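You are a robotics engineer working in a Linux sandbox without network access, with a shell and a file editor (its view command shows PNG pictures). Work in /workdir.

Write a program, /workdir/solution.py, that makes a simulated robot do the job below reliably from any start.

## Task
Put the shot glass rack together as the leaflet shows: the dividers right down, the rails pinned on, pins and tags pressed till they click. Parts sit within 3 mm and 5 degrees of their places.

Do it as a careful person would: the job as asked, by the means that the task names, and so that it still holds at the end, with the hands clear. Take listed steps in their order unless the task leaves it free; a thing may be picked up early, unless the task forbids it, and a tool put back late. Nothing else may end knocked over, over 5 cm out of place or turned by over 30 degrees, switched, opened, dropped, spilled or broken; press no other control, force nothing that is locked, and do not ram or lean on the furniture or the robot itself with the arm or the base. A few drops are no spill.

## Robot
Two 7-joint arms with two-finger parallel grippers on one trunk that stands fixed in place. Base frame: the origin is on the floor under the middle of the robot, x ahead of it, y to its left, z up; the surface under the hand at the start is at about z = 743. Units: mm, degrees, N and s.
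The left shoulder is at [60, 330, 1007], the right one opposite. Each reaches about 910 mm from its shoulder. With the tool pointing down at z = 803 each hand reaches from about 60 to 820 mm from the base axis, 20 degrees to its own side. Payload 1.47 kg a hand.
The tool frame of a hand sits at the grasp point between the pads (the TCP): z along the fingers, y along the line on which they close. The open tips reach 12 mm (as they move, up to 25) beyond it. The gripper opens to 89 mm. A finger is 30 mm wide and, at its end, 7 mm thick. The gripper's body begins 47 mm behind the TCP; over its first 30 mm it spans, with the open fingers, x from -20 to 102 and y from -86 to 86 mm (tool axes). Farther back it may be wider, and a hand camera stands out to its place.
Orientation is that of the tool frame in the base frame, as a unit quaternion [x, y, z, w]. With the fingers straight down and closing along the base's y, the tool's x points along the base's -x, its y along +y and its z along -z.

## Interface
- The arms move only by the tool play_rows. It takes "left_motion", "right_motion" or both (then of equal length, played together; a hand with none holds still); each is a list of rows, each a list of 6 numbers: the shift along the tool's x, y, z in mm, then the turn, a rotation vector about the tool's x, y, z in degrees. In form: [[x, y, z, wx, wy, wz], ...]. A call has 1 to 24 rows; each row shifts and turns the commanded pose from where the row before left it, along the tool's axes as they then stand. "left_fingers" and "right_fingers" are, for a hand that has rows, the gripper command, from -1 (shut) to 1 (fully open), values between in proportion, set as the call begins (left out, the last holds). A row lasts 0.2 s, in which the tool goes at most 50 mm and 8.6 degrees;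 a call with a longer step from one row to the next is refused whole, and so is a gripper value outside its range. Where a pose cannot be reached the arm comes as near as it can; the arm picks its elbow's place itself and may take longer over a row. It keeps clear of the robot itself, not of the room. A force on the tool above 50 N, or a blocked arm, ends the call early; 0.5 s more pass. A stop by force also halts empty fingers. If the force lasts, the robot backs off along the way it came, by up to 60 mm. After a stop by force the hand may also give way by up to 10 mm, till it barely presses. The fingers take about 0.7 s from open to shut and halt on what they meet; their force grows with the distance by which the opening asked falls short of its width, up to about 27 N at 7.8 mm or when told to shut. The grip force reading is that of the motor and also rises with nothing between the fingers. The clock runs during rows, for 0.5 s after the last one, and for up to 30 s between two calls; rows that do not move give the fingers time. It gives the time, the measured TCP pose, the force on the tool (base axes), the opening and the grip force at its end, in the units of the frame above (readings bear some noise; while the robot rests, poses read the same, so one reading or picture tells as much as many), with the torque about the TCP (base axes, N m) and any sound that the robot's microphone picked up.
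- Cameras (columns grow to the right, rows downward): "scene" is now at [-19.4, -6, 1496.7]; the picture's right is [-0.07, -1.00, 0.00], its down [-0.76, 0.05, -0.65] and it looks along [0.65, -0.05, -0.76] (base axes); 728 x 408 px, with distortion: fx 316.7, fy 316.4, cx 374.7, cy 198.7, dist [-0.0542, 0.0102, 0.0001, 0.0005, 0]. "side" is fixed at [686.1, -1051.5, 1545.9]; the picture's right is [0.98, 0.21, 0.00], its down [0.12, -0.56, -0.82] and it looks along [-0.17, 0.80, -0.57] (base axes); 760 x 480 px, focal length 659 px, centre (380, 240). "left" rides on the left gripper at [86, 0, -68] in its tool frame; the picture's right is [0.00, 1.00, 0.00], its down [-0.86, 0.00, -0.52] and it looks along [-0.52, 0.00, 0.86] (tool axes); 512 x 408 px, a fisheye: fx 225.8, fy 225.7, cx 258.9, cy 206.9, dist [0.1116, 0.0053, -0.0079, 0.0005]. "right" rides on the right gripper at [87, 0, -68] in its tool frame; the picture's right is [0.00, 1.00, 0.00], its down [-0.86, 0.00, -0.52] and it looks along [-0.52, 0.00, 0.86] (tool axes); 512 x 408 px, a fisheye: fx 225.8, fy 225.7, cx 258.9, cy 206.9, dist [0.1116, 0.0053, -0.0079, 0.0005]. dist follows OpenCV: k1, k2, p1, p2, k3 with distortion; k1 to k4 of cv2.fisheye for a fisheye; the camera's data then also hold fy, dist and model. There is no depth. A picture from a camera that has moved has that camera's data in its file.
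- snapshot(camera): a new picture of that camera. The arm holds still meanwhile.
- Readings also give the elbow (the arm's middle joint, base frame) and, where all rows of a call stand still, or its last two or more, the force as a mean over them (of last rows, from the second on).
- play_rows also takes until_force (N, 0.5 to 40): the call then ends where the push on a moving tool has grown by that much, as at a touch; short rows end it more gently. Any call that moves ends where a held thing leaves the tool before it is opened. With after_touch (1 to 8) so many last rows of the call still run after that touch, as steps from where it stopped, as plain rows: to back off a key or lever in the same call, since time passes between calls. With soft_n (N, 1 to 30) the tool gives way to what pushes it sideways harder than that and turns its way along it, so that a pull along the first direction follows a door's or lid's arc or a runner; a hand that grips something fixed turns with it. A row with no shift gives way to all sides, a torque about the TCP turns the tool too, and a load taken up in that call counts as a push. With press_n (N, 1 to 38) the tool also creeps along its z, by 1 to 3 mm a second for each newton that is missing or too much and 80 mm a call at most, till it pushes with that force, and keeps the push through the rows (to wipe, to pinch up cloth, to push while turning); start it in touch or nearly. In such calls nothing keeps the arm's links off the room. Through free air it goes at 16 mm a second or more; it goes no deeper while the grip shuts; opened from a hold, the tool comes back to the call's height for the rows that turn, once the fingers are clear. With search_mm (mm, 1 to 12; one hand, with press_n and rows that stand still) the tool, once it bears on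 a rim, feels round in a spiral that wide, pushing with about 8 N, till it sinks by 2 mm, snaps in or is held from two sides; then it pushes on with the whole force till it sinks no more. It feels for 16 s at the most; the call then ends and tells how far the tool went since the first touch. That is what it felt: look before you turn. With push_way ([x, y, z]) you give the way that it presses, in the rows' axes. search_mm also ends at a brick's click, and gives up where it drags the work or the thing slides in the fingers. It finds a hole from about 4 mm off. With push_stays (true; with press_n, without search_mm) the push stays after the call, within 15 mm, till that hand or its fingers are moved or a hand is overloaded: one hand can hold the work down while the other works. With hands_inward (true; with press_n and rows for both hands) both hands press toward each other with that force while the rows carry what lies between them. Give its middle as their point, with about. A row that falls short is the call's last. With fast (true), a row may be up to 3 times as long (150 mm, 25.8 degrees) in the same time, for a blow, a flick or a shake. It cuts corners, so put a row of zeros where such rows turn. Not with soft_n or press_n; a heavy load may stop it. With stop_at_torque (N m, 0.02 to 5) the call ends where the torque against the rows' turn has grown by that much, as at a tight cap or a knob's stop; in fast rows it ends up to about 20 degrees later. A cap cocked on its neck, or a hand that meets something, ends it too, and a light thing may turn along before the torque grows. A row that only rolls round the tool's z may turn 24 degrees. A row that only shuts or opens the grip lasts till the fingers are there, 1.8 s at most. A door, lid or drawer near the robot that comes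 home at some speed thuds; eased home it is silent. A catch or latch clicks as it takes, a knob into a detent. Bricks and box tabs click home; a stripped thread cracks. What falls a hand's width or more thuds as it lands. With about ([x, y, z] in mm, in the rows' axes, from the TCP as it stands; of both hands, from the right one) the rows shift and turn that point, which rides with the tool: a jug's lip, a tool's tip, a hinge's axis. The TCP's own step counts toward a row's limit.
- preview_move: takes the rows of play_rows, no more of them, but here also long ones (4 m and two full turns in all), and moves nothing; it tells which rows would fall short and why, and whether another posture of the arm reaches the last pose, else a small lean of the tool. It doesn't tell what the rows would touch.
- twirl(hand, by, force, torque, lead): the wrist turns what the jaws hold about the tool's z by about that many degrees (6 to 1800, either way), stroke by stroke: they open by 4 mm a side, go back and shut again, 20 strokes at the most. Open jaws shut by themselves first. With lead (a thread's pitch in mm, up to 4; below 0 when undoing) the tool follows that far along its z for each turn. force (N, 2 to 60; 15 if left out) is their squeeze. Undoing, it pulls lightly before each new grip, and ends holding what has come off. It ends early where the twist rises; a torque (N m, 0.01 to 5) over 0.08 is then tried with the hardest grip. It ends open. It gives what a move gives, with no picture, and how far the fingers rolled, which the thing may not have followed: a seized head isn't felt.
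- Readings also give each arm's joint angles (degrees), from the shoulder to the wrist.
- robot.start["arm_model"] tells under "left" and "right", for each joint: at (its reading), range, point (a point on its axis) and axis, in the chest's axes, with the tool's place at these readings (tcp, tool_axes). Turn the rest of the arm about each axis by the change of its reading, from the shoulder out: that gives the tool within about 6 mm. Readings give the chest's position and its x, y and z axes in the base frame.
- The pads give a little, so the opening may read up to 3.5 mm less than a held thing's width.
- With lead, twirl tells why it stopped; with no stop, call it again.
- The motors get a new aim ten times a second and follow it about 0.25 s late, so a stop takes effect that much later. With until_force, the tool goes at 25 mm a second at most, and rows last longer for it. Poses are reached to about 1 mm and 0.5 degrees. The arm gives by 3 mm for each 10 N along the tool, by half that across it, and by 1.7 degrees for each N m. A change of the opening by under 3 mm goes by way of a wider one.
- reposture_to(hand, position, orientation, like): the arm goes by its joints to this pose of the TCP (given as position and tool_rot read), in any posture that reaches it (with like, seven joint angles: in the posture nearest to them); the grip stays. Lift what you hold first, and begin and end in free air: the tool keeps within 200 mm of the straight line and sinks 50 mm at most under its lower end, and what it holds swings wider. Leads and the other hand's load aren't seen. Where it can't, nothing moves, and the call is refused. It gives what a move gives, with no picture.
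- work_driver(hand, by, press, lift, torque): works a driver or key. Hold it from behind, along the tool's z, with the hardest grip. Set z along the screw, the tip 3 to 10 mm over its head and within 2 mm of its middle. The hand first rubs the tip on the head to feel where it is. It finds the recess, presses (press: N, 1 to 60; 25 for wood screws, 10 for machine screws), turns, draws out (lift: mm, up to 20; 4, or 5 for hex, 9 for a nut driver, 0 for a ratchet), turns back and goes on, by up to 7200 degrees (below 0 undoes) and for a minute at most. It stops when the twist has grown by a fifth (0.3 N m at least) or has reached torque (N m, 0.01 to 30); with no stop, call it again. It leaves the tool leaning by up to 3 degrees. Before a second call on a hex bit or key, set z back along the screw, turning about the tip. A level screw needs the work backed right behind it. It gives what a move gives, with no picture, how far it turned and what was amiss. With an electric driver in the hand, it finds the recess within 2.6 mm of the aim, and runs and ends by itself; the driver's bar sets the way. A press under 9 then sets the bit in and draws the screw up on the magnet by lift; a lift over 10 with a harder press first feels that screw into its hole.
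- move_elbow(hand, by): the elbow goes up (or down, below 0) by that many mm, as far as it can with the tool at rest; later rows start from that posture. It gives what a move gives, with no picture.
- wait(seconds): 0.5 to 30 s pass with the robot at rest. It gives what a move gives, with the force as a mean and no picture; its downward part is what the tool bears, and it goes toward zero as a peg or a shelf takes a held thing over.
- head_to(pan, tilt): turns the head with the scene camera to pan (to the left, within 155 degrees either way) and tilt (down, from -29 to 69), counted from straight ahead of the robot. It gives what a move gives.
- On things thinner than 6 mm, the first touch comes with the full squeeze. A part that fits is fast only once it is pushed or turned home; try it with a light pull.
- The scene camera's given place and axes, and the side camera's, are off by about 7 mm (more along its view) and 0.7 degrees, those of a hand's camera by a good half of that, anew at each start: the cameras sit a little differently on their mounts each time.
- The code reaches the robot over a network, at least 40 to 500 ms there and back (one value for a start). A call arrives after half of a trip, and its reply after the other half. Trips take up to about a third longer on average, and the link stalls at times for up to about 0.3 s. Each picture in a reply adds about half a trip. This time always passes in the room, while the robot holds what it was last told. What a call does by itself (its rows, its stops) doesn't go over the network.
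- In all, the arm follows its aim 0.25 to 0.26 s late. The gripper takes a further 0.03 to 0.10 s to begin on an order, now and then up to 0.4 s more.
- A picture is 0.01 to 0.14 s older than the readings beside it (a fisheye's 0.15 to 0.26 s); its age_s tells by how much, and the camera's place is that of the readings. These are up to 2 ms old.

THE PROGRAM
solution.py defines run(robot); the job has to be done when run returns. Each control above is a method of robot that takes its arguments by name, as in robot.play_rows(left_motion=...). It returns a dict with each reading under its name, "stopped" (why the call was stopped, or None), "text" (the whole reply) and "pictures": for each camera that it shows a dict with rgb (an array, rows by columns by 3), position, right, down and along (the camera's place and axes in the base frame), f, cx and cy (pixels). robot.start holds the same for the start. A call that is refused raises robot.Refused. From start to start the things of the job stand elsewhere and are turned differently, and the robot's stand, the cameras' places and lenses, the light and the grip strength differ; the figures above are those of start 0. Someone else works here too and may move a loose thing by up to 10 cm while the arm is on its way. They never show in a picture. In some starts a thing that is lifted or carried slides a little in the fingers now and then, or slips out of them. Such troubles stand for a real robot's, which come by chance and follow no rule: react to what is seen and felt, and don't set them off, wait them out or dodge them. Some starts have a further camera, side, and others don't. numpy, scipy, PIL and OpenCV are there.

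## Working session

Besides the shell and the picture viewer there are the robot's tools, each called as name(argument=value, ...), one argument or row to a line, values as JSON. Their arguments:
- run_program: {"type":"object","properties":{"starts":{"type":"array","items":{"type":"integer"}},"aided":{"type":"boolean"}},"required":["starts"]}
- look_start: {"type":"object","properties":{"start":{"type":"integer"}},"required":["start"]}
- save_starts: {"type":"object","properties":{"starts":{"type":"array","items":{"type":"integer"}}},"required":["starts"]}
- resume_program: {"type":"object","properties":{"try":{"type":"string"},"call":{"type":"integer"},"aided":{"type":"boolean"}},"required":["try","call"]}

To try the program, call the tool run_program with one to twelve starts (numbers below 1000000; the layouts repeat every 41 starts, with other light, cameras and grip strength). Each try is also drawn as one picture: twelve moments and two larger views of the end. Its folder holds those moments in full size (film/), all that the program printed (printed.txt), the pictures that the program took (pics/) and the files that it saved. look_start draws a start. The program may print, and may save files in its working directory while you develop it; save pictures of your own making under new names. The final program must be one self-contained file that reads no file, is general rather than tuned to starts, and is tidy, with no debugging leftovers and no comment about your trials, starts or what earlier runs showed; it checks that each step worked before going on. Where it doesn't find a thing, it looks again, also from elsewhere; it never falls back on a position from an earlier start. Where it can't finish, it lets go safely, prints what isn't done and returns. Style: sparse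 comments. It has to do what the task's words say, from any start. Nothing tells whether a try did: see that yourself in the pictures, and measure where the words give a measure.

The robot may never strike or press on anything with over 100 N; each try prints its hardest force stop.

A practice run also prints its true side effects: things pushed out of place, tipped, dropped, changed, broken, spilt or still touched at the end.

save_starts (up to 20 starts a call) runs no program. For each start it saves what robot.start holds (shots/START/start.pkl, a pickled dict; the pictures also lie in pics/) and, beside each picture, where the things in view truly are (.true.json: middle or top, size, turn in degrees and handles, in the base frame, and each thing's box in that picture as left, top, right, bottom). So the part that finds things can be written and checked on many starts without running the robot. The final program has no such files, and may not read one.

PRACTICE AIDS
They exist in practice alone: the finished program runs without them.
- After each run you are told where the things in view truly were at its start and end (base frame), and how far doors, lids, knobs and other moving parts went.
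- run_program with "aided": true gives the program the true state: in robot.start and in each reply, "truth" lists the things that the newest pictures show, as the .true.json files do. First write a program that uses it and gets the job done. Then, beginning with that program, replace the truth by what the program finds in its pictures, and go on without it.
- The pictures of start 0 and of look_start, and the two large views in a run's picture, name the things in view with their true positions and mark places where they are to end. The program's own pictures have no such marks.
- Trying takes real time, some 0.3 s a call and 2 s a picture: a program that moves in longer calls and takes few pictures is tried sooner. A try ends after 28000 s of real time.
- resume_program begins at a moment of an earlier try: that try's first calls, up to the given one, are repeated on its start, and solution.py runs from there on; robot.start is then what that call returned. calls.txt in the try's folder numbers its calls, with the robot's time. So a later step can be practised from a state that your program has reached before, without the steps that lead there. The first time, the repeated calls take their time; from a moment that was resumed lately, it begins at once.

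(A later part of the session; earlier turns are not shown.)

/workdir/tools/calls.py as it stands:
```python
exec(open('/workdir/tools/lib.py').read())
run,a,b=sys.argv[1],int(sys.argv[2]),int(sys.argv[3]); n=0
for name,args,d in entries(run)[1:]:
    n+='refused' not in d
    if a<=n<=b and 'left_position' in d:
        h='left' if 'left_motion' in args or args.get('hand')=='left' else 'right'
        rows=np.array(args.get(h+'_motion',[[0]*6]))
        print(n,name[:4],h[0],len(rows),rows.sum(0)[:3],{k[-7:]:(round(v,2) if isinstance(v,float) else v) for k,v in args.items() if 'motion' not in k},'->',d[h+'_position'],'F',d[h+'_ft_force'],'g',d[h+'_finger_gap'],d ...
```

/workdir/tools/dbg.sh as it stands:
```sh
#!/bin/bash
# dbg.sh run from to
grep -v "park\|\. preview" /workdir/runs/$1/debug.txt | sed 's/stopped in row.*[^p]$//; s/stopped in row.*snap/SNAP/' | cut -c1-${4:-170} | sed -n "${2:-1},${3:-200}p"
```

run_program(
  starts=[15,4,2,3,5,6,9,10,12,14,19,21],
  aided=true,
)

```text
start 15: the program ran to its end; ended at 1352 s after 741 calls; force stops 0; side effects: none; picture: runs/014_start15/film.png
truly, at the start (base frame, mm): shot glass rack middle [663.0, -11.0, 773.0], turned -176.0 degrees; long divider middle [669.0, 145.0, 770.0], turned 0.0 degrees; long divider middle [669.0, 181.0, 770.0], turned 0.0 degrees; short divider middle [669.0, 217.0, 770.0], turned 0.0 degrees; short divider middle [669.0, 253.0, 770.0], turned 0.0 degrees; short divider middle [669.0, 289.0, 770.0], turned 0.0 degrees; top rail middle [682.0, -213.0, 749.0], turned 1.0 degrees; top rail middle [672.0, -284.0, 749.0], turned -4.0 degrees; push pin middle [561.0, -345.0, 752.0], turned 82.0 degrees; push pin middle [594.0, -366.0, 750.0], turned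 -52.0 degrees; push pin middle [652.0, -372.0, 752.0], turned -94.0 degrees; push pin middle [758.0, -356.0, 752.0], turned -90.0 degrees; rack tag middle [863.0, -312.0, 752.0], turned -98.0 degrees; rack tag middle [807.0, -343.0, 755.0], turned 28.0 degrees; drip dish middle [469.0, 565.0, 751.0], turned -90.0 degrees; barrel seal middle [479.0, 650.0, 753.0], turned -90.0 degrees
truly, at the end (base frame, mm): shot glass rack middle [412.0, -4.0, 770.0], turned -90.0 degrees; long divider middle [442.0, -3.0, 772.0], turned 90.0 degrees; long divider middle [382.0, -4.0, 772.0], turned -90.0 degrees; short divider middle [412.0, 56.0, 772.0], turned 0.0 degrees; short divider middle [412.0, -64.0, 772.0], turned 0.0 degrees; short divider middle [413.0, -4.0, 772.0], turned 0.0 degrees; top rail middle [497.0, -3.0, 806.0], turned 91.0 degrees; top rail middle [328.0, -4.0, 806.0], turned 90.0 degrees; push pin middle [329.0, -119.0, 806.0], turned 10.0 degrees; push pin middle [496.0, 111.0, 806.0], turned -74.0 degrees; push pin middle [498.0, -118.0, 806.0], turned 179.0 degrees; push pin middle [327.0, 110.0, 806.0], turned -170.0 degrees; rack tag middle [413.0, -126.0, 799.0], turned -89.0 degrees; rack tag middle [412.0, 118.0, 799.0], turned -91.0 degrees; drip dish middle [469.0, 565.0, 751.0], turned -90.0 degrees; wide wash arm middle [554.0, -585.0, 756.0], turned -90.0 degrees
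Trying again: the rail cannot be grasped where it was seen.
Trying again: the grasp missed the rail.
Trying again: the grasp missed the pin.
The rack is together.
END calls 741 pics 149 clock 1352 real 2185 cpu 154

start 4: the program ran to its end; ended at 1015 s after 578 calls; force stops 0; side effects: none; picture: runs/014_start4/film.png
truly, at the start (base frame, mm): shot glass rack middle [613.0, -58.0, 773.0], turned -83.0 degrees; long divider middle [619.0, 95.0, 770.0], turned 0.0 degrees; long divider middle [619.0, 131.0, 770.0], turned 0.0 degrees; short divider middle [664.0, 167.0, 770.0], turned 0.0 degrees; short divider middle [619.0, 203.0, 770.0], turned 0.0 degrees; short divider middle [619.0, 239.0, 770.0], turned 0.0 degrees; top rail middle [620.0, -255.0, 749.0], turned -3.0 degrees; top rail middle [620.0, -323.0, 749.0], turned -1.0 degrees; push pin middle [550.0, -394.0, 752.0], turned -73.0 degrees; push pin middle [593.0, -431.0, 752.0], turned 179.0 degrees; push pin middle [726.0, -456.0, 747.0], turned -62.0 degrees; push pin middle [689.0, -376.0, 752.0], turned 21.0 degrees; rack tag middle [771.0, -354.0, 755.0], turned 28.0 degrees; rack tag middle [774.0, -446.0, 752.0], turned -161.0 degrees
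truly, at the end (base frame, mm): shot glass rack middle [361.0, -1.0, 770.0], turned -90.0 degrees; long divider middle [391.0, -1.0, 772.0], turned 90.0 degrees; long divider middle [331.0, 0.0, 772.0], turned -90.0 degrees; short divider middle [361.0, 60.0, 772.0], turned 0.0 degrees; short divider middle [361.0, -60.0, 772.0], turned 0.0 degrees; short divider middle [361.0, 0.0, 772.0], turned 0.0 degrees; top rail middle [446.0, -1.0, 806.0], turned 90.0 degrees; top rail middle [277.0, 0.0, 806.0], turned 90.0 degrees; push pin middle [277.0, 114.0, 806.0], turned 21.0 degrees; push pin middle [445.0, -115.0, 806.0], turned -174.0 degrees; push pin middle [446.0, 114.0, 806.0], turned -142.0 degrees; push pin middle [276.0, -115.0, 806.0], turned 34.0 degrees; rack tag middle [361.0, 121.0, 799.0], turned -91.0 degrees; rack tag middle [361.0, -123.0, 799.0], turned 90.0 degrees; drip dish middle [419.0, 515.0, 751.0], turned -90.0 degrees; barrel seal middle [429.0, 600.0, 753.0], turned -90.0 degrees
The rack is together.
END calls 578 pics 113 clock 1015 real 1795 cpu 126

start 2: the program ran to its end; ended at 981 s after 547 calls; force stops 0; side effects: none; picture: runs/014_start2/film.png
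truly, at the start (base frame, mm): shot glass rack middle [614.0, 121.0, 773.0], turned -93.0 degrees; long divider middle [619.0, 295.0, 770.0], turned 0.0 degrees; long divider middle [619.0, 331.0, 770.0], turned 0.0 degrees; short divider middle [619.0, 367.0, 770.0], turned 0.0 degrees; short divider middle [619.0, 403.0, 770.0], turned 0.0 degrees; short divider middle [619.0, 439.0, 770.0], turned 0.0 degrees; top rail middle [614.0, -45.0, 749.0], turned -3.0 degrees; top rail middle [617.0, -103.0, 749.0], turned -2.0 degrees; push pin middle [485.0, -197.0, 752.0], turned 112.0 degrees; push pin middle [584.0, -275.0, 752.0], turned -8.0 degrees; push pin middle [652.0, -221.0, 749.0], turned -21.0 degrees; push pin middle [660.0, -277.0, 752.0], turned -50.0 degrees; rack tag middle [717.0, -171.0, 755.0], turned 76.0 degrees; rack tag middle [706.0, -218.0, 755.0], turned 155.0 degrees; wash jet middle [574.0, -350.0, 750.0], turned -90.0 degrees; wide wash arm middle [504.0, -435.0, 756.0], turned -90.0 degrees
truly, at the end (base frame, mm): shot glass rack middle [365.0, 0.0, 770.0], turned -90.0 degrees; long divider middle [395.0, 0.0, 772.0], turned -90.0 degrees; long divider middle [335.0, -1.0, 772.0], turned -90.0 degrees; short divider middle [365.0, 0.0, 772.0], turned 0.0 degrees; short divider middle [365.0, -61.0, 772.0], turned 0.0 degrees; short divider middle [364.0, 60.0, 772.0], turned 0.0 degrees; top rail middle [280.0, -1.0, 806.0], turned 90.0 degrees; top rail middle [449.0, 0.0, 806.0], turned 90.0 degrees; push pin middle [450.0, -114.0, 806.0], turned 9.0 degrees; push pin middle [449.0, 115.0, 806.0], turned -156.0 degrees; push pin middle [281.0, -115.0, 806.0], turned 168.0 degrees; push pin middle [280.0, 114.0, 806.0],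 turned -175.0 degrees; rack tag middle [364.0, 122.0, 799.0], turned 90.0 degrees; rack tag middle [365.0, -122.0, 799.0], turned 90.0 degrees; wide wash arm middle [504.0, -435.0, 756.0], turned -90.0 degrees; wash jet middle [574.0, -405.0, 750.0], turned -90.0 degrees
The rack is together.
END calls 547 pics 108 clock 981 real 1805 cpu 142

start 3: the program ran to its end; ended at 918 s after 467 calls; force stops 0; side effects: none; picture: runs/014_start3/film.png
truly, at the start (base frame, mm): shot glass rack middle [583.0, -3.0, 773.0], turned 165.0 degrees; long divider middle [611.0, 141.0, 744.0], turned -9.0 degrees; long divider middle [619.0, 231.0, 770.0], turned 0.0 degrees; short divider middle [619.0, 267.0, 770.0], turned 0.0 degrees; short divider middle [619.0, 303.0, 770.0], turned 0.0 degrees; short divider middle [619.0, 339.0, 770.0], turned 0.0 degrees; top rail middle [617.0, -162.0, 749.0], turned -3.0 degrees; top rail middle [627.0, -221.0, 749.0], turned 4.0 degrees; push pin middle [482.0, -294.0, 752.0], turned -4.0 degrees; push pin middle [559.0, -265.0, 763.0], turned -90.0 degrees; push pin middle [568.0, -372.0, 752.0], turned -57.0 degrees; push pin middle [687.0, -368.0, 749.0], turned 164.0 degrees; rack tag middle [693.0, -275.0, 755.0], turned -26.0 degrees; rack tag middle [801.0, -313.0, 752.0], turned -99.0 degrees; wash jet middle [574.0, -450.0, 750.0], turned -90.0 degrees; wash jet middle [626.0, -450.0, 750.0], turned -90.0 degrees
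truly, at the end (base frame, mm): shot glass rack middle [359.0, 3.0, 770.0], turned 89.0 degrees; long divider middle [329.0, 3.0, 772.0], turned -91.0 degrees; long divider middle [389.0, 2.0, 772.0], turned -91.0 degrees; short divider middle [501.0, 200.0, 770.0], turned 90.0 degrees; short divider middle [381.0, 292.0, 741.0], turned 89.0 degrees; short divider middle [593.0, 20.0, 744.0], turned 90.0 degrees; top rail middle [617.0, -162.0, 749.0], turned -3.0 degrees; top rail middle [627.0, -221.0, 749.0], turned 4.0 degrees; push pin middle [482.0, -294.0, 752.0], turned -4.0 degrees; push pin middle [559.0, -265.0, 763.0], turned -90.0 degrees; push pin middle [568.0, -372.0, 752.0], turned -57.0 degrees; push pin middle [687.0, -368.0, 749.0], turned 164.0 degrees; rack tag middle [693.0, -275.0, 755.0], turned -26.0 degrees; rack tag middle [801.0, -313.0, 752.0], turned -99.0 degrees; wide wash arm middle [504.0, -535.0, 756.0], turned -90.0 degrees; wash jet middle [574.0, -450.0, 750.0], turned -90.0 degrees
Trying again: the short divider did not go in.
Trying again: the short divider did not go in.
Trying again: the short divider did not go in.
Trying again: the short divider did not go in.
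Trying again: the short divider did not go in.
Trying again: the short divider did not go in.
Trying again: the short divider did not go in.
Trying again: the short divider did not go in.
Trying again: the short divider did not go in.
Trying again: the short divider did not go in.
Trying again: the short divider did not go in.
Trying again: the short divider did not go in.
Not finished: a step keeps failing. Not done: 3 x short divider, 2 x rail, 4 x pin, 2 x tag.
END calls 467 pics 86 clock 918 real 1602 cpu 133

start 5: the program ran to its end; ended at 1499 s after 751 calls; force stops 1, the hardest at 55 N; side effects: none; picture: runs/014_start5/film.png
truly, at the start (base frame, mm): shot glass rack middle [645.0, 93.0, 773.0], turned -83.0 degrees; long divider middle [669.0, 245.0, 770.0], turned 0.0 degrees; long divider middle [669.0, 281.0, 770.0], turned 0.0 degrees; short divider middle [679.0, 317.0, 770.0], turned 0.0 degrees; short divider middle [669.0, 353.0, 770.0], turned 0.0 degrees; short divider middle [669.0, 389.0, 770.0], turned 0.0 degrees; top rail middle [681.0, -116.0, 749.0], turned -1.0 degrees; top rail middle [669.0, -157.0, 749.0], turned 0.0 degrees; push pin middle [528.0, -209.0, 752.0], turned -17.0 degrees; push pin middle [575.0, -279.0, 749.0], turned 39.0 degrees; push pin middle [629.0, -323.0, 752.0], turned 25.0 degrees; push pin middle [772.0, -324.0, 752.0], turned 137.0 degrees; rack tag middle [843.0, -238.0, 745.0], turned -130.0 degrees; rack tag middle [841.0, -328.0, 745.0], turned 169.0 degrees; wash jet middle [624.0, -400.0, 750.0], turned -90.0 degrees; wide wash arm middle [554.0, -485.0, 756.0], turned -90.0 degrees
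truly, at the end (base frame, mm): shot glass rack middle [414.0, -3.0, 770.0], turned -90.0 degrees; long divider middle [444.0, -3.0, 772.0], turned 90.0 degrees; long divider middle [384.0, -3.0, 772.0], turned -90.0 degrees; short divider middle [414.0, 57.0, 772.0], turned 0.0 degrees; short divider middle [414.0, -3.0, 772.0], turned -180.0 degrees; short divider middle [414.0, -63.0, 772.0], turned 0.0 degrees; top rail middle [499.0, -3.0, 806.0], turned 90.0 degrees; top rail middle [330.0, -3.0, 806.0], turned 90.0 degrees; push pin middle [329.0, 111.0, 806.0], turned 0.0 degrees; push pin middle [499.0, -117.0, 806.0], turned -1.0 degrees; push pin middle [498.0, 112.0, 806.0], turned -169.0 degrees; push pin middle [330.0, -118.0, 806.0], turned 169.0 degrees; rack tag middle [414.0, 119.0, 799.0], turned 91.0 degrees; rack tag middle [415.0, -125.0, 799.0], turned -90.0 degrees; wide wash arm middle [554.0, -485.0, 756.0], turned -90.0 degrees; wash jet middle [624.0, -455.0, 750.0], turned -90.0 degrees
Trying again: the grasp missed the tag.
The rack is together.
END calls 751 pics 139 clock 1499 real 2292 cpu 154

start 6: the program ran to its end; ended at 1100 s after 624 calls; force stops 0; side effects: none; picture: runs/014_start6/film.png
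truly, at the start (base frame, mm): shot glass rack middle [595.0, 12.0, 773.0], turned -162.0 degrees; long divider middle [636.0, 180.0, 770.0], turned 0.0 degrees; long divider middle [619.0, 231.0, 770.0], turned 0.0 degrees; short divider middle [619.0, 267.0, 770.0], turned 0.0 degrees; short divider middle [619.0, 303.0, 770.0], turned 0.0 degrees; short divider middle [619.0, 339.0, 770.0], turned 0.0 degrees; top rail middle [631.0, -163.0, 749.0], turned 1.0 degrees; top rail middle [619.0, -207.0, 749.0], turned 0.0 degrees; push pin middle [543.0, -231.0, 750.0], turned -3.0 degrees; push pin middle [517.0, -316.0, 752.0], turned 28.0 degrees; push pin middle [581.0, -338.0, 749.0], turned 30.0 degrees; push pin middle [659.0, -265.0, 763.0], turned -90.0 degrees; rack tag middle [800.0, -222.0, 752.0], turned 116.0 degrees; rack tag middle [663.0, -322.0, 755.0], turned -124.0 degrees; wash jet middle [574.0, -450.0, 750.0], turned -90.0 degrees; wide wash arm middle [504.0, -535.0, 756.0], turned -90.0 degrees
truly, at the end (base frame, mm): shot glass rack middle [362.0, -5.0, 770.0], turned -89.0 degrees; long divider middle [392.0, -4.0, 772.0], turned 91.0 degrees; long divider middle [332.0, -6.0, 772.0], turned -89.0 degrees; short divider middle [361.0, 55.0, 772.0], turned 1.0 degrees; short divider middle [364.0, -65.0, 772.0], turned 2.0 degrees; short divider middle [362.0, -5.0, 772.0], turned 1.0 degrees; top rail middle [278.0, -7.0, 806.0], turned 91.0 degrees; top rail middle [447.0, -3.0, 806.0], turned 91.0 degrees; push pin middle [275.0, 108.0, 806.0], turned 107.0 degrees; push pin middle [280.0, -121.0, 806.0], turned -178.0 degrees; push pin middle [444.0, 111.0, 806.0], turned -179.0 degrees; push pin middle [450.0, -118.0, 806.0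], turned 12.0 degrees; rack tag middle [360.0, 117.0, 799.0], turned -89.0 degrees; rack tag middle [365.0, -127.0, 799.0], turned -89.0 degrees; wide wash arm middle [504.0, -535.0, 756.0], turned -90.0 degrees; wash jet middle [574.0, -450.0, 750.0], turned -90.0 degrees
Trying again: the views of the rack do not agree.
The rack is together.
END calls 624 pics 124 clock 1100 real 1914 cpu 153

start 9: the program ran to its end; ended at 966 s after 556 calls; force stops 0; side effects: none; picture: runs/014_start9/film.png
truly, at the start (base frame, mm): shot glass rack middle [652.0, 32.0, 773.0], turned 98.0 degrees; long divider middle [619.0, 195.0, 770.0], turned 0.0 degrees; long divider middle [619.0, 231.0, 770.0], turned 0.0 degrees; short divider middle [619.0, 267.0, 770.0], turned 0.0 degrees; short divider middle [619.0, 303.0, 770.0], turned 0.0 degrees; short divider middle [619.0, 339.0, 770.0], turned 0.0 degrees; top rail middle [624.0, -154.0, 749.0], turned -1.0 degrees; top rail middle [613.0, -231.0, 749.0], turned -4.0 degrees; push pin middle [508.0, -284.0, 763.0], turned -134.0 degrees; push pin middle [571.0, -347.0, 747.0], turned 179.0 degrees; push pin middle [661.0, -303.0, 752.0], turned 42.0 degrees; push pin middle [681.0, -361.0, 749.0], turned 167.0 degrees; rack tag middle [862.0, -289.0, 752.0], turned 127.0 degrees; rack tag middle [864.0, -234.0, 752.0], turned -152.0 degrees; wash jet middle [574.0, -450.0, 750.0], turned -90.0 degrees; wash jet middle [626.0, -450.0, 750.0], turned -90.0 degrees
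truly, at the end (base frame, mm): shot glass rack middle [360.0, -1.0, 770.0], turned 91.0 degrees; long divider middle [390.0, 0.0, 772.0], turned -89.0 degrees; long divider middle [330.0, -1.0, 772.0], turned -89.0 degrees; short divider middle [360.0, 59.0, 772.0], turned 0.0 degrees; short divider middle [360.0, -1.0, 772.0], turned 1.0 degrees; short divider middle [361.0, -61.0, 772.0], turned 1.0 degrees; top rail middle [445.0, 0.0, 806.0], turned 91.0 degrees; top rail middle [276.0, -1.0, 806.0], turned 91.0 degrees; push pin middle [446.0, -115.0, 806.0], turned -44.0 degrees; push pin middle [277.0, -116.0, 806.0], turned -7.0 degrees; push pin middle [275.0, 113.0, 806.0], turned -172.0 degrees; push pin middle [444.0, 114.0, 806.0], turned -179.0 degrees; rack tag middle [362.0, -123.0, 799.0], turned 90.0 degrees; rack tag middle [359.0, 121.0, 799.0], turned 89.0 degrees; wide wash arm middle [504.0, -535.0, 756.0], turned -90.0 degrees; wash jet middle [574.0, -450.0, 750.0], turned -90.0 degrees
The rack is together.
END calls 556 pics 106 clock 966 real 1731 cpu 127

start 10: the program ran to its end; ended at 1008 s after 576 calls; force stops 0; side effects: none; picture: runs/014_start10/film.png
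truly, at the start (base frame, mm): shot glass rack middle [598.0, 1.0, 773.0], turned -88.0 degrees; long divider middle [609.0, 186.0, 770.0], turned 9.0 degrees; long divider middle [619.0, 231.0, 770.0], turned 0.0 degrees; short divider middle [619.0, 267.0, 770.0], turned 0.0 degrees; short divider middle [619.0, 303.0, 770.0], turned 0.0 degrees; short divider middle [619.0, 339.0, 770.0], turned 0.0 degrees; top rail middle [610.0, -157.0, 749.0], turned -1.0 degrees; top rail middle [609.0, -215.0, 749.0], turned 1.0 degrees; push pin middle [435.0, -312.0, 747.0], turned -14.0 degrees; push pin middle [597.0, -349.0, 747.0], turned 98.0 degrees; push pin middle [579.0, -298.0, 752.0], turned 85.0 degrees; push pin middle [712.0, -342.0, 748.0], turned -162.0 degrees; rack tag middle [724.0, -255.0, 759.0], turned -90.0 degrees; rack tag middle [779.0, -238.0, 755.0], turned -51.0 degrees; wash jet middle [574.0, -450.0, 750.0], turned -90.0 degrees; wash jet middle [626.0, -450.0, 750.0], turned -90.0 degrees
truly, at the end (base frame, mm): shot glass rack middle [364.0, -3.0, 770.0], turned -89.0 degrees; long divider middle [394.0, -2.0, 772.0], turned -89.0 degrees; long divider middle [334.0, -4.0, 772.0], turned -89.0 degrees; short divider middle [363.0, 57.0, 772.0], turned 1.0 degrees; short divider middle [365.0, -63.0, 772.0], turned 1.0 degrees; short divider middle [364.0, -4.0, 772.0], turned 1.0 degrees; top rail middle [449.0, -1.0, 806.0], turned 91.0 degrees; top rail middle [279.0, -5.0, 806.0], turned 91.0 degrees; push pin middle [451.0, -116.0, 806.0], turned -78.0 degrees; push pin middle [446.0, 113.0, 806.0], turned 53.0 degrees; push pin middle [277.0, 109.0, 806.0], turned -14.0 degrees; push pin middle [282.0, -120.0, 806.0], turned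 -167.0 degrees; rack tag middle [366.0, -125.0, 799.0], turned -88.0 degrees; rack tag middle [361.0, 119.0, 799.0], turned 92.0 degrees; wide wash arm middle [504.0, -535.0, 756.0], turned -90.0 degrees; wash jet middle [574.0, -450.0, 750.0], turned -90.0 degrees
The rack is together.
END calls 576 pics 114 clock 1008 real 1836 cpu 132

start 12: the program ran to its end; ended at 1182 s after 596 calls; force stops 0; side effects: none; picture: runs/014_start12/film.png
truly, at the start (base frame, mm): shot glass rack middle [599.0, 155.0, 773.0], turned 177.0 degrees; long divider middle [619.0, 295.0, 770.0], turned 0.0 degrees; long divider middle [619.0, 331.0, 770.0], turned 0.0 degrees; short divider middle [619.0, 367.0, 770.0], turned 0.0 degrees; short divider middle [603.0, 403.0, 770.0], turned 0.0 degrees; short divider middle [619.0, 439.0, 770.0], turned 0.0 degrees; top rail middle [606.0, -66.0, 749.0], turned 0.0 degrees; top rail middle [630.0, -5.0, 749.0], turned 4.0 degrees; push pin middle [589.0, -244.0, 749.0], turned 102.0 degrees; push pin middle [535.0, -184.0, 763.0], turned 49.0 degrees; push pin middle [627.0, -185.0, 763.0], turned 165.0 degrees; push pin middle [680.0, -224.0, 752.0], turned -144.0 degrees; rack tag middle [724.0, -155.0, 759.0], turned -90.0 degrees; rack tag middle [908.0, -169.0, 752.0], turned 156.0 degrees; drip dish middle [419.0, 715.0, 751.0], turned -90.0 degrees; barrel seal middle [429.0, 800.0, 753.0], turned -90.0 degrees
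truly, at the end (base frame, mm): shot glass rack middle [359.0, -3.0, 770.0], turned 92.0 degrees; long divider middle [389.0, -2.0, 772.0], turned -88.0 degrees; long divider middle [329.0, -4.0, 772.0], turned -88.0 degrees; short divider middle [361.0, -63.0, 772.0], turned 2.0 degrees; short divider middle [359.0, -3.0, 772.0], turned 2.0 degrees; short divider middle [357.0, 57.0, 772.0], turned 2.0 degrees; top rail middle [443.0, 0.0, 806.0], turned 92.0 degrees; top rail middle [274.0, -6.0, 806.0], turned 92.0 degrees; push pin middle [278.0, -120.0, 806.0], turned -8.0 degrees; push pin middle [447.0, -115.0, 806.0], turned 142.0 degrees; push pin middle [439.0, 114.0, 806.0], turned -103.0 degrees; push pin middle [271.0, 109.0, 806.0], turned 0.0 degrees; rack tag middle [363.0, -125.0, 799.0], turned -88.0 degrees; rack tag middle [355.0, 119.0, 799.0], turned 93.0 degrees; wide wash arm middle [504.0, -435.0, 756.0], turned -90.0 degrees; wash jet middle [574.0, -405.0, 750.0], turned -90.0 degrees
Trying again: the grasp missed the pin.
The rack is together.
END calls 596 pics 111 clock 1182 real 2049 cpu 135

start 14: the program ran to its end; ended at 1047 s after 588 calls; force stops 0; side effects: none; picture: runs/014_start14/film.png
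truly, at the start (base frame, mm): shot glass rack middle [653.0, 138.0, 773.0], turned -85.0 degrees; long divider middle [619.0, 295.0, 770.0], turned 0.0 degrees; long divider middle [610.0, 332.0, 770.0], turned 0.0 degrees; short divider middle [619.0, 367.0, 770.0], turned 0.0 degrees; short divider middle [619.0, 403.0, 770.0], turned 0.0 degrees; short divider middle [619.0, 439.0, 770.0], turned 0.0 degrees; top rail middle [621.0, -27.0, 749.0], turned 2.0 degrees; top rail middle [623.0, -86.0, 749.0], turned -3.0 degrees; push pin middle [509.0, -165.0, 763.0], turned -90.0 degrees; push pin middle [552.0, -237.0, 749.0], turned -71.0 degrees; push pin middle [685.0, -274.0, 752.0], turned -46.0 degrees; push pin middle [649.0, -215.0, 752.0], turned 43.0 degrees; rack tag middle [858.0, -134.0, 752.0], turned 23.0 degrees; rack tag middle [778.0, -201.0, 755.0], turned -108.0 degrees
truly, at the end (base frame, mm): shot glass rack middle [360.0, 0.0, 770.0], turned -90.0 degrees; long divider middle [390.0, -1.0, 772.0], turned -90.0 degrees; long divider middle [330.0, 0.0, 772.0], turned -90.0 degrees; short divider middle [361.0, 0.0, 772.0], turned 0.0 degrees; short divider middle [360.0, -61.0, 772.0], turned 0.0 degrees; short divider middle [360.0, 60.0, 772.0], turned 0.0 degrees; top rail middle [275.0, 0.0, 806.0], turned 90.0 degrees; top rail middle [444.0, -1.0, 806.0], turned 90.0 degrees; push pin middle [444.0, -115.0, 806.0], turned -1.0 degrees; push pin middle [445.0, 114.0, 806.0], turned 168.0 degrees; push pin middle [275.0, -115.0, 806.0], turned 2.0 degrees; push pin middle [276.0, 114.0, 806.0], turned -173.0 degrees; rack tag middle [361.0, 122.0, 799.0], turned 89.0 degrees; rack tag middle [360.0, -122.0, 799.0], turned -90.0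 degrees; wide wash arm middle [504.0, -435.0, 756.0], turned -90.0 degrees; wash jet middle [574.0, -405.0, 750.0], turned -90.0 degrees
Trying again: the views of the rack do not agree.
The rack is together.
END calls 588 pics 112 clock 1047 real 1910 cpu 118

start 19: the program ran to its end; ended at 1079 s after 533 calls; force stops 0; side effects: none; picture: runs/014_start19/film.png
truly, at the start (base frame, mm): shot glass rack middle [644.0, 72.0, 773.0], turned -88.0 degrees; long divider middle [649.0, 223.0, 770.0], turned 0.0 degrees; long divider middle [669.0, 281.0, 770.0], turned 0.0 degrees; short divider middle [669.0, 317.0, 770.0], turned 0.0 degrees; short divider middle [669.0, 353.0, 770.0], turned 0.0 degrees; short divider middle [669.0, 389.0, 770.0], turned 0.0 degrees; top rail middle [658.0, -105.0, 749.0], turned 4.0 degrees; top rail middle [669.0, -157.0, 749.0], turned 0.0 degrees; push pin middle [532.0, -295.0, 749.0], turned 14.0 degrees; push pin middle [568.0, -292.0, 749.0], turned -132.0 degrees; push pin middle [673.0, -286.0, 747.0], turned 69.0 degrees; push pin middle [687.0, -245.0, 752.0], turned 68.0 degrees; rack tag middle [804.0, -227.0, 755.0], turned -55.0 degrees; rack tag middle [755.0, -311.0, 755.0], turned 170.0 degrees; wash jet middle [624.0, -400.0, 750.0], turned -90.0 degrees; wide wash arm middle [554.0, -485.0, 756.0], turned -90.0 degrees
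truly, at the end (base frame, mm): shot glass rack middle [438.0, -32.0, 777.0], turned -145.0 degrees; long divider middle [670.0, 161.0, 770.0], turned 0.0 degrees; long divider middle [459.0, 309.0, 767.0], turned 91.0 degrees; short divider middle [669.0, 317.0, 770.0], turned 0.0 degrees; short divider middle [669.0, 353.0, 770.0], turned 0.0 degrees; short divider middle [669.0, 389.0, 770.0], turned 0.0 degrees; top rail middle [568.0, -108.0, 751.0], turned 3.0 degrees; top rail middle [669.0, -157.0, 749.0], turned 0.0 degrees; push pin middle [532.0, -295.0, 749.0], turned 14.0 degrees; push pin middle [568.0, -292.0, 749.0], turned -132.0 degrees; push pin middle [673.0, -286.0, 747.0], turned 69.0 degrees; push pin middle [687.0, -245.0, 752.0], turned 68.0 degrees; rack tag middle [804.0, -227.0, 755.0], turned -55.0 degrees; rack tag middle [755.0, -311.0, 755.0], turned 170.0 degrees; wide wash arm middle [554.0, -485.0, 756.0], turned -90.0 degrees; wash jet middle [624.0, -455.0, 750.0], turned -90.0 degrees
Trying again: the left hand does not get to its place.
Trying again: the rack is not in sight.
Trying again: the rack is not in sight.
Trying again: the rack is not in sight.
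Trying again: the rack is not in sight.
Trying again: the rack is not in sight.
Trying again: the rack is not in sight.
Trying again: the rack is not in sight.
Trying again: the rack is not in sight.
Trying again: the rack is not in sight.
Trying again: the rack is not in sight.
Trying again: the rack is not in sight.
Not finished: a step keeps failing. Not done: 2 x long divider, 3 x short divider, 2 x rail, 4 x pin, 2 x tag.
END calls 533 pics 111 clock 1079 real 1941 cpu 193

start 21: the program ran to its end; ended at 972 s after 551 calls; force stops 0; side effects: none; picture: runs/014_start21/film.png
truly, at the start (base frame, mm): shot glass rack middle [646.0, 74.0, 773.0], turned -84.0 degrees; long divider middle [669.0, 245.0, 770.0], turned 0.0 degrees; long divider middle [669.0, 281.0, 770.0], turned 0.0 degrees; short divider middle [669.0, 317.0, 770.0], turned 0.0 degrees; short divider middle [669.0, 353.0, 770.0], turned 0.0 degrees; short divider middle [669.0, 389.0, 770.0], turned 0.0 degrees; top rail middle [673.0, -108.0, 749.0], turned 7.0 degrees; top rail middle [669.0, -157.0, 749.0], turned 0.0 degrees; push pin middle [579.0, -259.0, 752.0], turned 81.0 degrees; push pin middle [614.0, -320.0, 752.0], turned -66.0 degrees; push pin middle [693.0, -298.0, 749.0], turned -111.0 degrees; push pin middle [729.0, -196.0, 763.0], turned -80.0 degrees; rack tag middle [870.0, -212.0, 752.0], turned -149.0 degrees; rack tag middle [801.0, -223.0, 755.0], turned -47.0 degrees; drip dish middle [469.0, 665.0, 751.0], turned -90.0 degrees; barrel seal middle [479.0, 750.0, 753.0], turned -90.0 degrees
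truly, at the end (base frame, mm): shot glass rack middle [408.0, 1.0, 770.0], turned -89.0 degrees; long divider middle [439.0, 1.0, 772.0], turned -90.0 degrees; long divider middle [378.0, 1.0, 772.0], turned -89.0 degrees; short divider middle [409.0, -59.0, 772.0], turned 1.0 degrees; short divider middle [409.0, 1.0, 772.0], turned -180.0 degrees; short divider middle [408.0, 61.0, 772.0], turned 1.0 degrees; top rail middle [493.0, 2.0, 806.0], turned 90.0 degrees; top rail middle [324.0, 1.0, 806.0], turned 91.0 degrees; push pin middle [323.0, 115.0, 806.0], turned -5.0 degrees; push pin middle [492.0, 116.0, 806.0], turned -173.0 degrees; push pin middle [325.0, -114.0, 806.0], turned 180.0 degrees; push pin middle [494.0, -113.0, 806.0], turned -51.0 degrees; rack tag middle [407.0, 123.0, 799.0], turned 90.0 degrees; rack tag middle [409.0, -121.0, 799.0], turned 91.0 degrees; wide wash arm middle [554.0, -485.0, 756.0], turned -90.0 degrees; wash jet middle [624.0, -455.0, 750.0], turned -90.0 degrees
The rack is together.
END calls 551 pics 108 clock 972 real 1776 cpu 117
```

```bash
cd /workdir; tools/dbg.sh 014_start19 1 75 200
```

```text
[#11 p3 12s]   search rack 1 1s
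[#11 p3 12s]       rack q0.91 [643.3  71.2 739.2] yaw 92.0 tilt 0.3 | err [-1. -1. -4.] y-88 t0
[#36 p10 51s] calibrated [644.4  71.9 743. ] yaw 92.5 tilt 0.1 [array([ 0.7, -0. , -2.5, -0.6,  0.1, -0.5]), array([ 2.1, -0.7,  6.3,  0. ,  0.2, -0.4])]
[#36 p10 51s]   search mat 1 1s
[#36 p10 51s]       mat q0.84 [667.7  71.1 743. ] yaw 0.3 tilt 0.0 
[#55 p16 86s]   search rail 2 2s
[#55 p16 86s]       rail q0.89 [ 658.9 -103.9  749.1] yaw 3.7 tilt 0.4 | err [1. 1. 0.] y4 t0
[#55 p16 86s]       rail q0.85 [ 670.2 -155.9  749.4] yaw -179.9 tilt 0.4 | err [1. 1. 0.] y0 t0
[#55 p16 86s]   search pin 4 10s
[#55 p16 86s]       pin q0.90 [ 687.8 -244.3  753.3] yaw 69.1 tilt 91.1 | err [1. 1. 1.] y68 t90
[#55 p16 86s]       pin q0.87 [ 674.8 -285.9  747.6] yaw -91.8 tilt 80.7 | err [2. 0. 1.] y69 t77
[#55 p16 86s]       pin q0.83 [ 568.9 -291.2  749.9] yaw 48.8 tilt 90.3 | err [1. 1. 1.] y-132 t90
[#55 p16 86s]       pin q0.70 [ 533.6 -294.   749.8] yaw 14.9 tilt 90.4 | err [2. 1. 1.] y14 t90
[#55 p16 86s]   search tag 2 5s
[#55 p16 86s]       tag q0.91 [ 756.5 -310.7  756.3] yaw 78.6 tilt 9.8 | err [1. 0. 1.] y170 t10
[#55 p16 86s]       tag q0.90 [ 805.1 -225.8  755.7] yaw 35.3 tilt 1.5 | err [1. 1. 1.] y-55 t0
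[#71 p21 132s]   search long divider 2 11s
[#71 p21 132s]       long divider q0.73 [650.5 224.  770.3] yaw -179.8 tilt 1.5 | err [1. 1. 0.] y0 t0
[#71 p21 132s]       long divider q0.69 [669.6 281.6 770.2] yaw 0.2 tilt 0.6 | err [1. 1. 0.] y0 t0
[#71 p21 132s]   search short divider 3 7s
[#71 p21 132s]       short divider q0.91 [669.5 353.8 770.3] yaw 0.2 tilt 0.1 | err [1. 1. 0.] y0 t0
[#71 p21 132s]       short divider q0.90 [669.6 317.8 770.3] yaw 0.2 tilt 0.2 | err [1. 1. 0.] y0 t0
[#71 p21 132s]       short divider q0.89 [668.6 389.7 770.3] yaw 0.2 tilt 0.2 | err [-0.  1.  0.] y0 t0
[#71 p21 132s]  choose rack [644.4  71.9 743. ] right FIT w 4.0 gap 20.0 aside 0 lean 0 yaw -178 cost 3.4
[#74 p22 154s]     recheck rack q0.76 [644.   72.  743.1] yaw 92.5 tilt 0.1 | err [ 0. -0.  0.] y-88 t0 moved [-0.4  0.1  0.   0.   0.   0. ] 0s
[#76 p22 159s]     feel right True rest [-0.6 -0.3  0.3] F [-0.2, -0.9, 0.4]
[#77 p22 161s]     feel right True rest [-0.  -0.7  0.1] F [0.3, -0.4, -0.1]
[#81 p22 168s]  picked True gap 4.2
   . #84 right [409.4, -122.0, 808.3] F [-0.6, -0.4, -2.4] gap 4.2 
[#84 p22 174s]     feel right False rest [-0.1  0.  -5.5] F [-0.6, -0.4, -2.4]
[#86 p22 178s] FILL 0 long divider
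[#86 p22 178s]  choose long divider [650.5 224.  770.3] left FIT w 3 gap 19 aside 0 lean 1 yaw -180 cost 3.9
[#89 p23 183s]     recheck long divider q0.68 [650.1 223.2 770.3] yaw -179.9 tilt 0.4 | err [1. 0. 0.] y0 t0 moved [-0.4 -0.9  0.1 -1.2  0.  -0. ] 0s
[#91 p23 189s]     feel left True rest [-0.6  0.  -0.1] F [1.4, -1.1, 0.2]
[#92 p23 191s]     feel left True rest [ 0.2 -0.3  0.2] F [-0.1, 0.8, 0.2]
[#97 p23 199s]  picked True gap 2.6
[#101 p25 203s]   watch {'left': (array([439.,  -0., 882.]), -90), 'right': (array([ 408., -122.,  878.]), -180)}
[#101 p25 203s]     locate_rack rack q0.50 [411.8   1.4 740.2] yaw 91.0 tilt 0.0 | err [ 4.  2. -8.] y-90 t3 moved [ 1.4 -2.3  0.2  0.   0.   0.7] 2s
[#101 p25 203s]     measure_load long divider q0.88 [439.9  -0.6 850.8] yaw -89.4 tilt 1.0 | err [-0.  0.  1.] y90 t0 moved [-0.5  0.2 -0.5 -0.8  0.4 -0.1] 0s
[#106 p25 217s] PRINT Trying again: the left hand does not get to its place.
[#106 p25 217s] FILL 0 long divider
[#119 p27 241s]   watch {'left': (array([442.,   1., 882.]), 91), 'right': (array([546., -37., 925.]), 160)}
[#119 p27 241s]     locate_rack rack q0.21 [411.4   1.3 740. ] yaw 91.0 tilt 0.0 | err [-27.  33.  -7.] y-145 t4 moved [-0.1  0.4  0.  -0.  -0.   0. ] 2s
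[#130 p30 260s]   search rack 1 3s
[#130 p30 260s]       rack q0.37 [515.1 -85.6 739.7] yaw -54.3 tilt 0.0 | err [ 77. -54.  -7.] y-145 t4
[#130 p30 260s] PRINT Trying again: the rack is not in sight.
[#130 p30 260s]  lay_aside left
[#133 p30 272s]     feel left True rest [ 0.2 -0.1  0.2] F [-0.1, 0.6, 0.3]
   . #134 left [668.6, 159.6, 801.6] F [0.0, -0.5, 0.4] gap 2.7 
[#134 p30 275s]     feel left False rest [  0.5   0.4 -13. ] F [0.0, -0.5, 0.4]
[#146 p33 291s]   search long divider 2 4s
[#146 p33 291s]       long divider q0.87 [667.7 161.9 770.9] yaw 0.4 tilt 0.5 | err [-0.  1.  1.] y0 t0
[#146 p33 291s]       long divider q0.82 [667.7 282.  769.3] yaw 180.0 tilt 0.9 | err [-1.  1. -1.] y0 t0
[#146 p33 291s] FILL 0 long divider
[#146 p33 291s]  choose long divider [667.7 282.  769.3] left FIT w 3 gap 19 aside 0 lean 1 yaw 180 cost 3.4
[#150 p34 303s]     recheck long divider q0.77 [669.1 280.6 768.3] yaw -179.7 tilt 3.5 | err [ 0. -0. -2.] y0 t0 moved [ 1.4 -1.5 -1.1 -1.4 -2.3  0.3] 2s
[#150 p34 303s]  picked False gap 19.2
[#159 p37 317s]   search long divider 2 7s
[#159 p37 317s]       long divider q0.85 [670.5 161.6 770.1] yaw 0.3 tilt 0.2 | err [3. 1. 0.] y0 t0
[#159 p37 317s]       long divider q0.65 [669.3 281.2 770.5] yaw 0.2 tilt 0.6 | err [0. 0. 0.] y0 t0
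[#159 p37 317s]  choose long divider [670.5 161.6 770.1] left FIT w 3 gap 19 aside 0 lean 0 yaw -180 cost 3.4
[#163 p38 332s]     recheck long divider q0.78 [666.9 161.6 769.7] yaw 0.5 tilt 1.5 | err [-1.  1. -0.] y0 t0 moved [-3.6 -0.  -0.4 -1.4 -0.9  0.2] 2s
[#165 p38 340s]     feel left True rest [-1.2  0.4  0.5] F [-0.1, 0.7, 0.5]
[#166 p38 342s]     feel left True rest [ 0.5  0.3 -0.4] F [0.5, 0.0, 0.6]
[#171 p38 350s]  picked True gap 2.9
[#180 p40 369s]   watch {'left': (array([442.,   3., 883.]), 91), 'right': (array([340., -34., 922.]), 20)}
[#180 p40 369s]     locate_rack rack q0.19 [411.2   2.4 740. ] yaw 91.8 tilt 0.0 | err [-27.  34.  -7.] y-145 t4 moved [ 1.   0.6 -0.   0.   0.   0.8] 3s
[#193 p43 394s]   search rack 1 3s
[#193 p43 394s]       rack q0.37 [515.2 -85.2 739.7] yaw -54.1 tilt 0.2 | err [ 77. -53.  -7.] y-145 t4
[#193 p43 394s] PRINT Trying again: the rack is not in sight.
[#193 p43 394s] FILL 0 long divider
[#204 p45 415s]   watch {'left': (array([441.,   2., 886.]), 91), 'right': (array([340., -38., 925.]), 20)}
[#204 p45 415s]     locate_rack rack q0.19 [412.5   2.1 740. ] yaw 91.5 tilt 0.0 | err [-26.  34.  -7.] y-145 t4 moved [ 0.6 -0.6  0.  -0.  -0.   0.5] 3s
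[#216 p48 439s]   search rack 1 3s
[#216 p48 439s]       rack q0.37 [515.  -83.8 740.1] yaw 126.1 tilt 0.4 | err [ 77. -52.  -7.] y-145 t4
```

View /workdir/runs/014_start19/film.png

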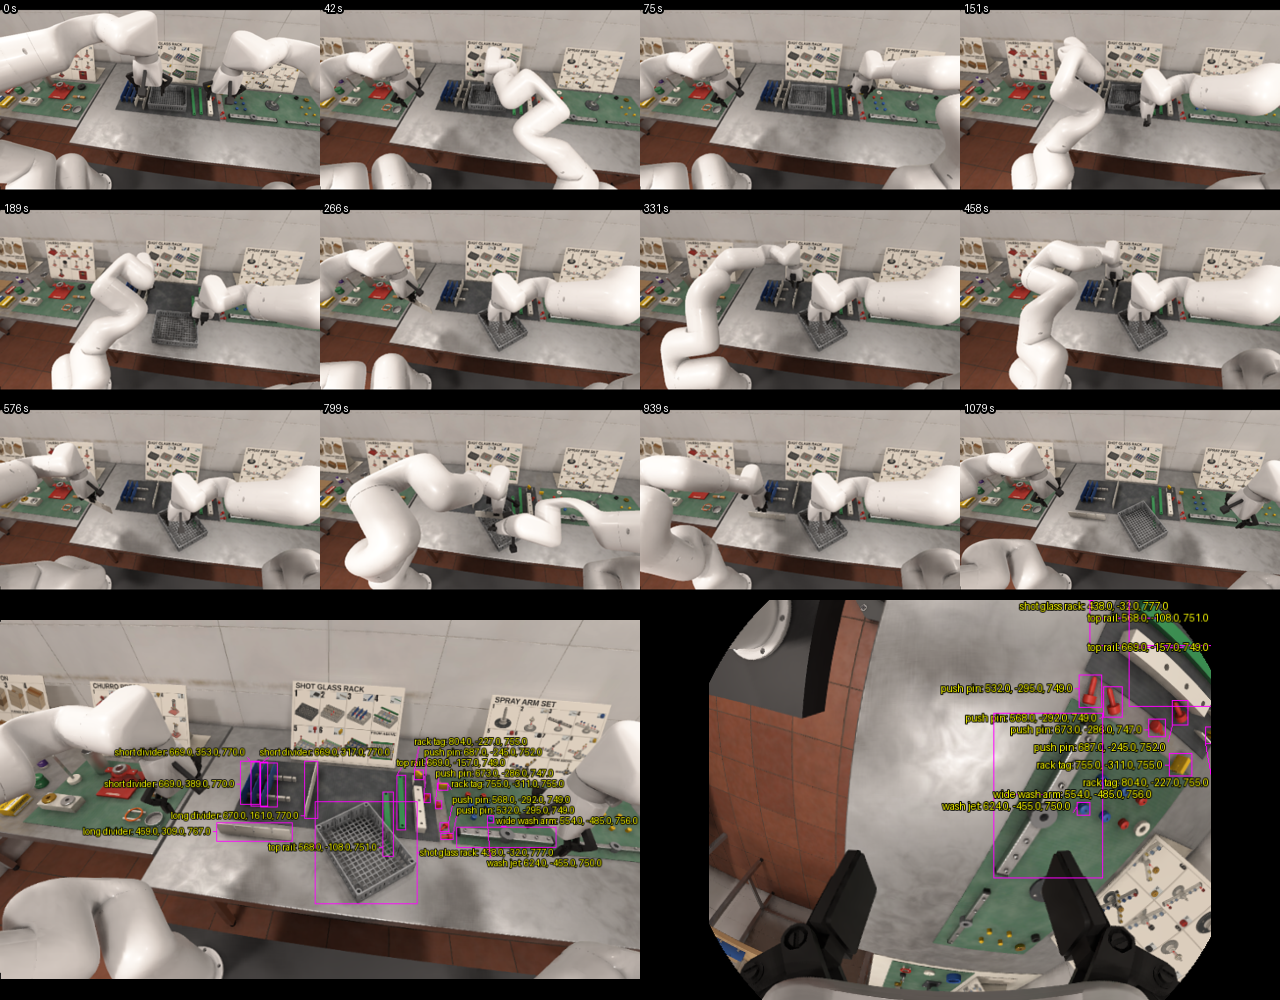

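```bash
cd /workdir && python tools/calls.py 014_start19 80 120 | cut -c1-210
```

```text
80 play r 4 [  0.   0. -10.] {} -> [648.4, -50.3, 807.8] F [0.3, -0.4, -2.6] g 4.2 20.0  
81 play r 5 [  1.   -0.9 -22. ] {} -> [649.7, -48.9, 830.4] F [-1.2, -0.3, -3.3] g 4.2 20.4  
83 play r 13 [-241.7   67.7   -0. ] {} -> [410.7, -123.5, 829.1] F [-0.1, -0.6, -2.9] g 4.2 20.3  
84 play r 8 [-1.4 -1.5 26.3] {'l_force': 4} -> [409.4, -122.0, 808.3] F [-0.6, -0.4, -2.4] g 4.2 20.3 stopped in row 8 (right hand): the force on the tool changed 
85 play r 3 [0. 0. 0.] {'fingers': -0.59} -> [409.5, -122.0, 808.4] F [0.4, -0.2, 0.7] g 17.9 0.1  
86 play r 7 [  0.   0. -70.] {} -> [408.0, -121.6, 878.0] F [0.7, 0.2, 0.8] g 17.9 0.0  
88 play l 21 [-108.4   36.4   36.9] {'fingers': -0.57} -> [649.9, 221.0, 857.1] F [1.2, -0.4, 0.0] g 18.6 0.0  
90 play l 5 [ 0.1  0.1 29.1] {} -> [649.9, 221.6, 827.8] F [0.1, 0.3, 0.0] g 18.6 0.0  
91 play l 10 [ 0.1 -0.  20.8] {'l_force': 4} -> [650.7, 222.2, 807.1] F [1.4, -1.1, 0.2] g 18.6 0.1  
92 play l 6 [-0.6 -0.   5.1] {'l_force': 4} -> [649.9, 222.6, 801.8] F [-0.1, 0.8, 0.2] g 18.6 0.0  
93 play l 3 [0. 0. 0.] {'fingers': -1.0} -> [649.9, 222.5, 801.9] F [0.8, -0.9, 0.4] g 2.6 19.1  
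94 play l 3 [0. 0. 0.] {'fingers': -1.0} -> [649.9, 222.5, 801.9] F [0.0, -0.7, 0.0] g 2.6 19.2  
95 play l 4 [ -0.1  -0.2 -10. ] {} -> [649.6, 222.2, 812.4] F [0.3, -0.6, -0.2] g 2.6 19.2  
96 play l 5 [  0.2  -0.7 -21.5] {} -> [650.3, 222.5, 833.5] F [0.4, -0.5, -0.7] g 2.6 19.2  
97 play l 5 [ -0.  -0. -35.] {} -> [650.8, 221.7, 868.5] F [0.1, -0.7, 0.0] g 2.6 19.1  
99 play l 16 [-274.7   25.2  -15.1] {} -> [439.4, -0.2, 881.9] F [0.5, 0.4, 0.4] g 2.6 19.2  
102 play l 4 [ 2.9  2.5 19.6] {} -> [443.4, 2.6, 866.7] F [-1.6, 0.3, 8.9] g 3.3 18.5  
103 play l 3 [ 0.1 -1.5  4.4] {} -> [443.5, 2.7, 866.5] F [-1.3, 3.4, 14.8] g 3.3 19.5  
104 play l 3 [-0.  -1.6  4.2] {} -> [444.0, 3.7, 865.7] F [0.7, 4.9, 19.9] g 3.3 19.0  
105 play l 3 [-1.1 -2.1  3.4] {} -> [443.7, 3.2, 865.6] F [2.9, 4.1, 24.2] g 3.3 19.1  
106 play l 3 [-0.6 -1.8  3.3] {} -> [443.6, 2.8, 864.8] F [2.3, 5.7, 29.0] g 3.3 18.8  
108 play l 4 [ -0.4  -2.  -17.5] {} -> [433.1, 0.9, 863.5] F [1.2, 0.1, -1.4] g 2.7 19.1  
110 play r 17 [-209.1  160.2 -102.2] {} -> [399.7, -430.1, 979.5] F [0.3, 0.0, -0.1] g 17.9 0.1  
112 play l 24 [  5.2  -0.1 -18.4] {} -> [442.3, 1.5, 882.5] F [-0.1, 0.3, 1.1] g 2.7 19.2  
113 play l 1 [0. 0. 0.] {} -> [442.4, 1.5, 882.4] F [0.0, 0.2, 0.2] g 2.7 19.6  
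116 play r 24 [110.4  -9.5 -16.8] {'fingers': 1.0} -> [506.6, -158.8, 1001.6] F [0.6, 0.1, 0.2] g 88.9 0.0  
117 play r 9 [  36.1 -128.8   68.2] {'fingers': 1.0} -> [546.4, -36.8, 924.6] F [-0.1, 0.1, -0.5] g 88.9 0.0  
```

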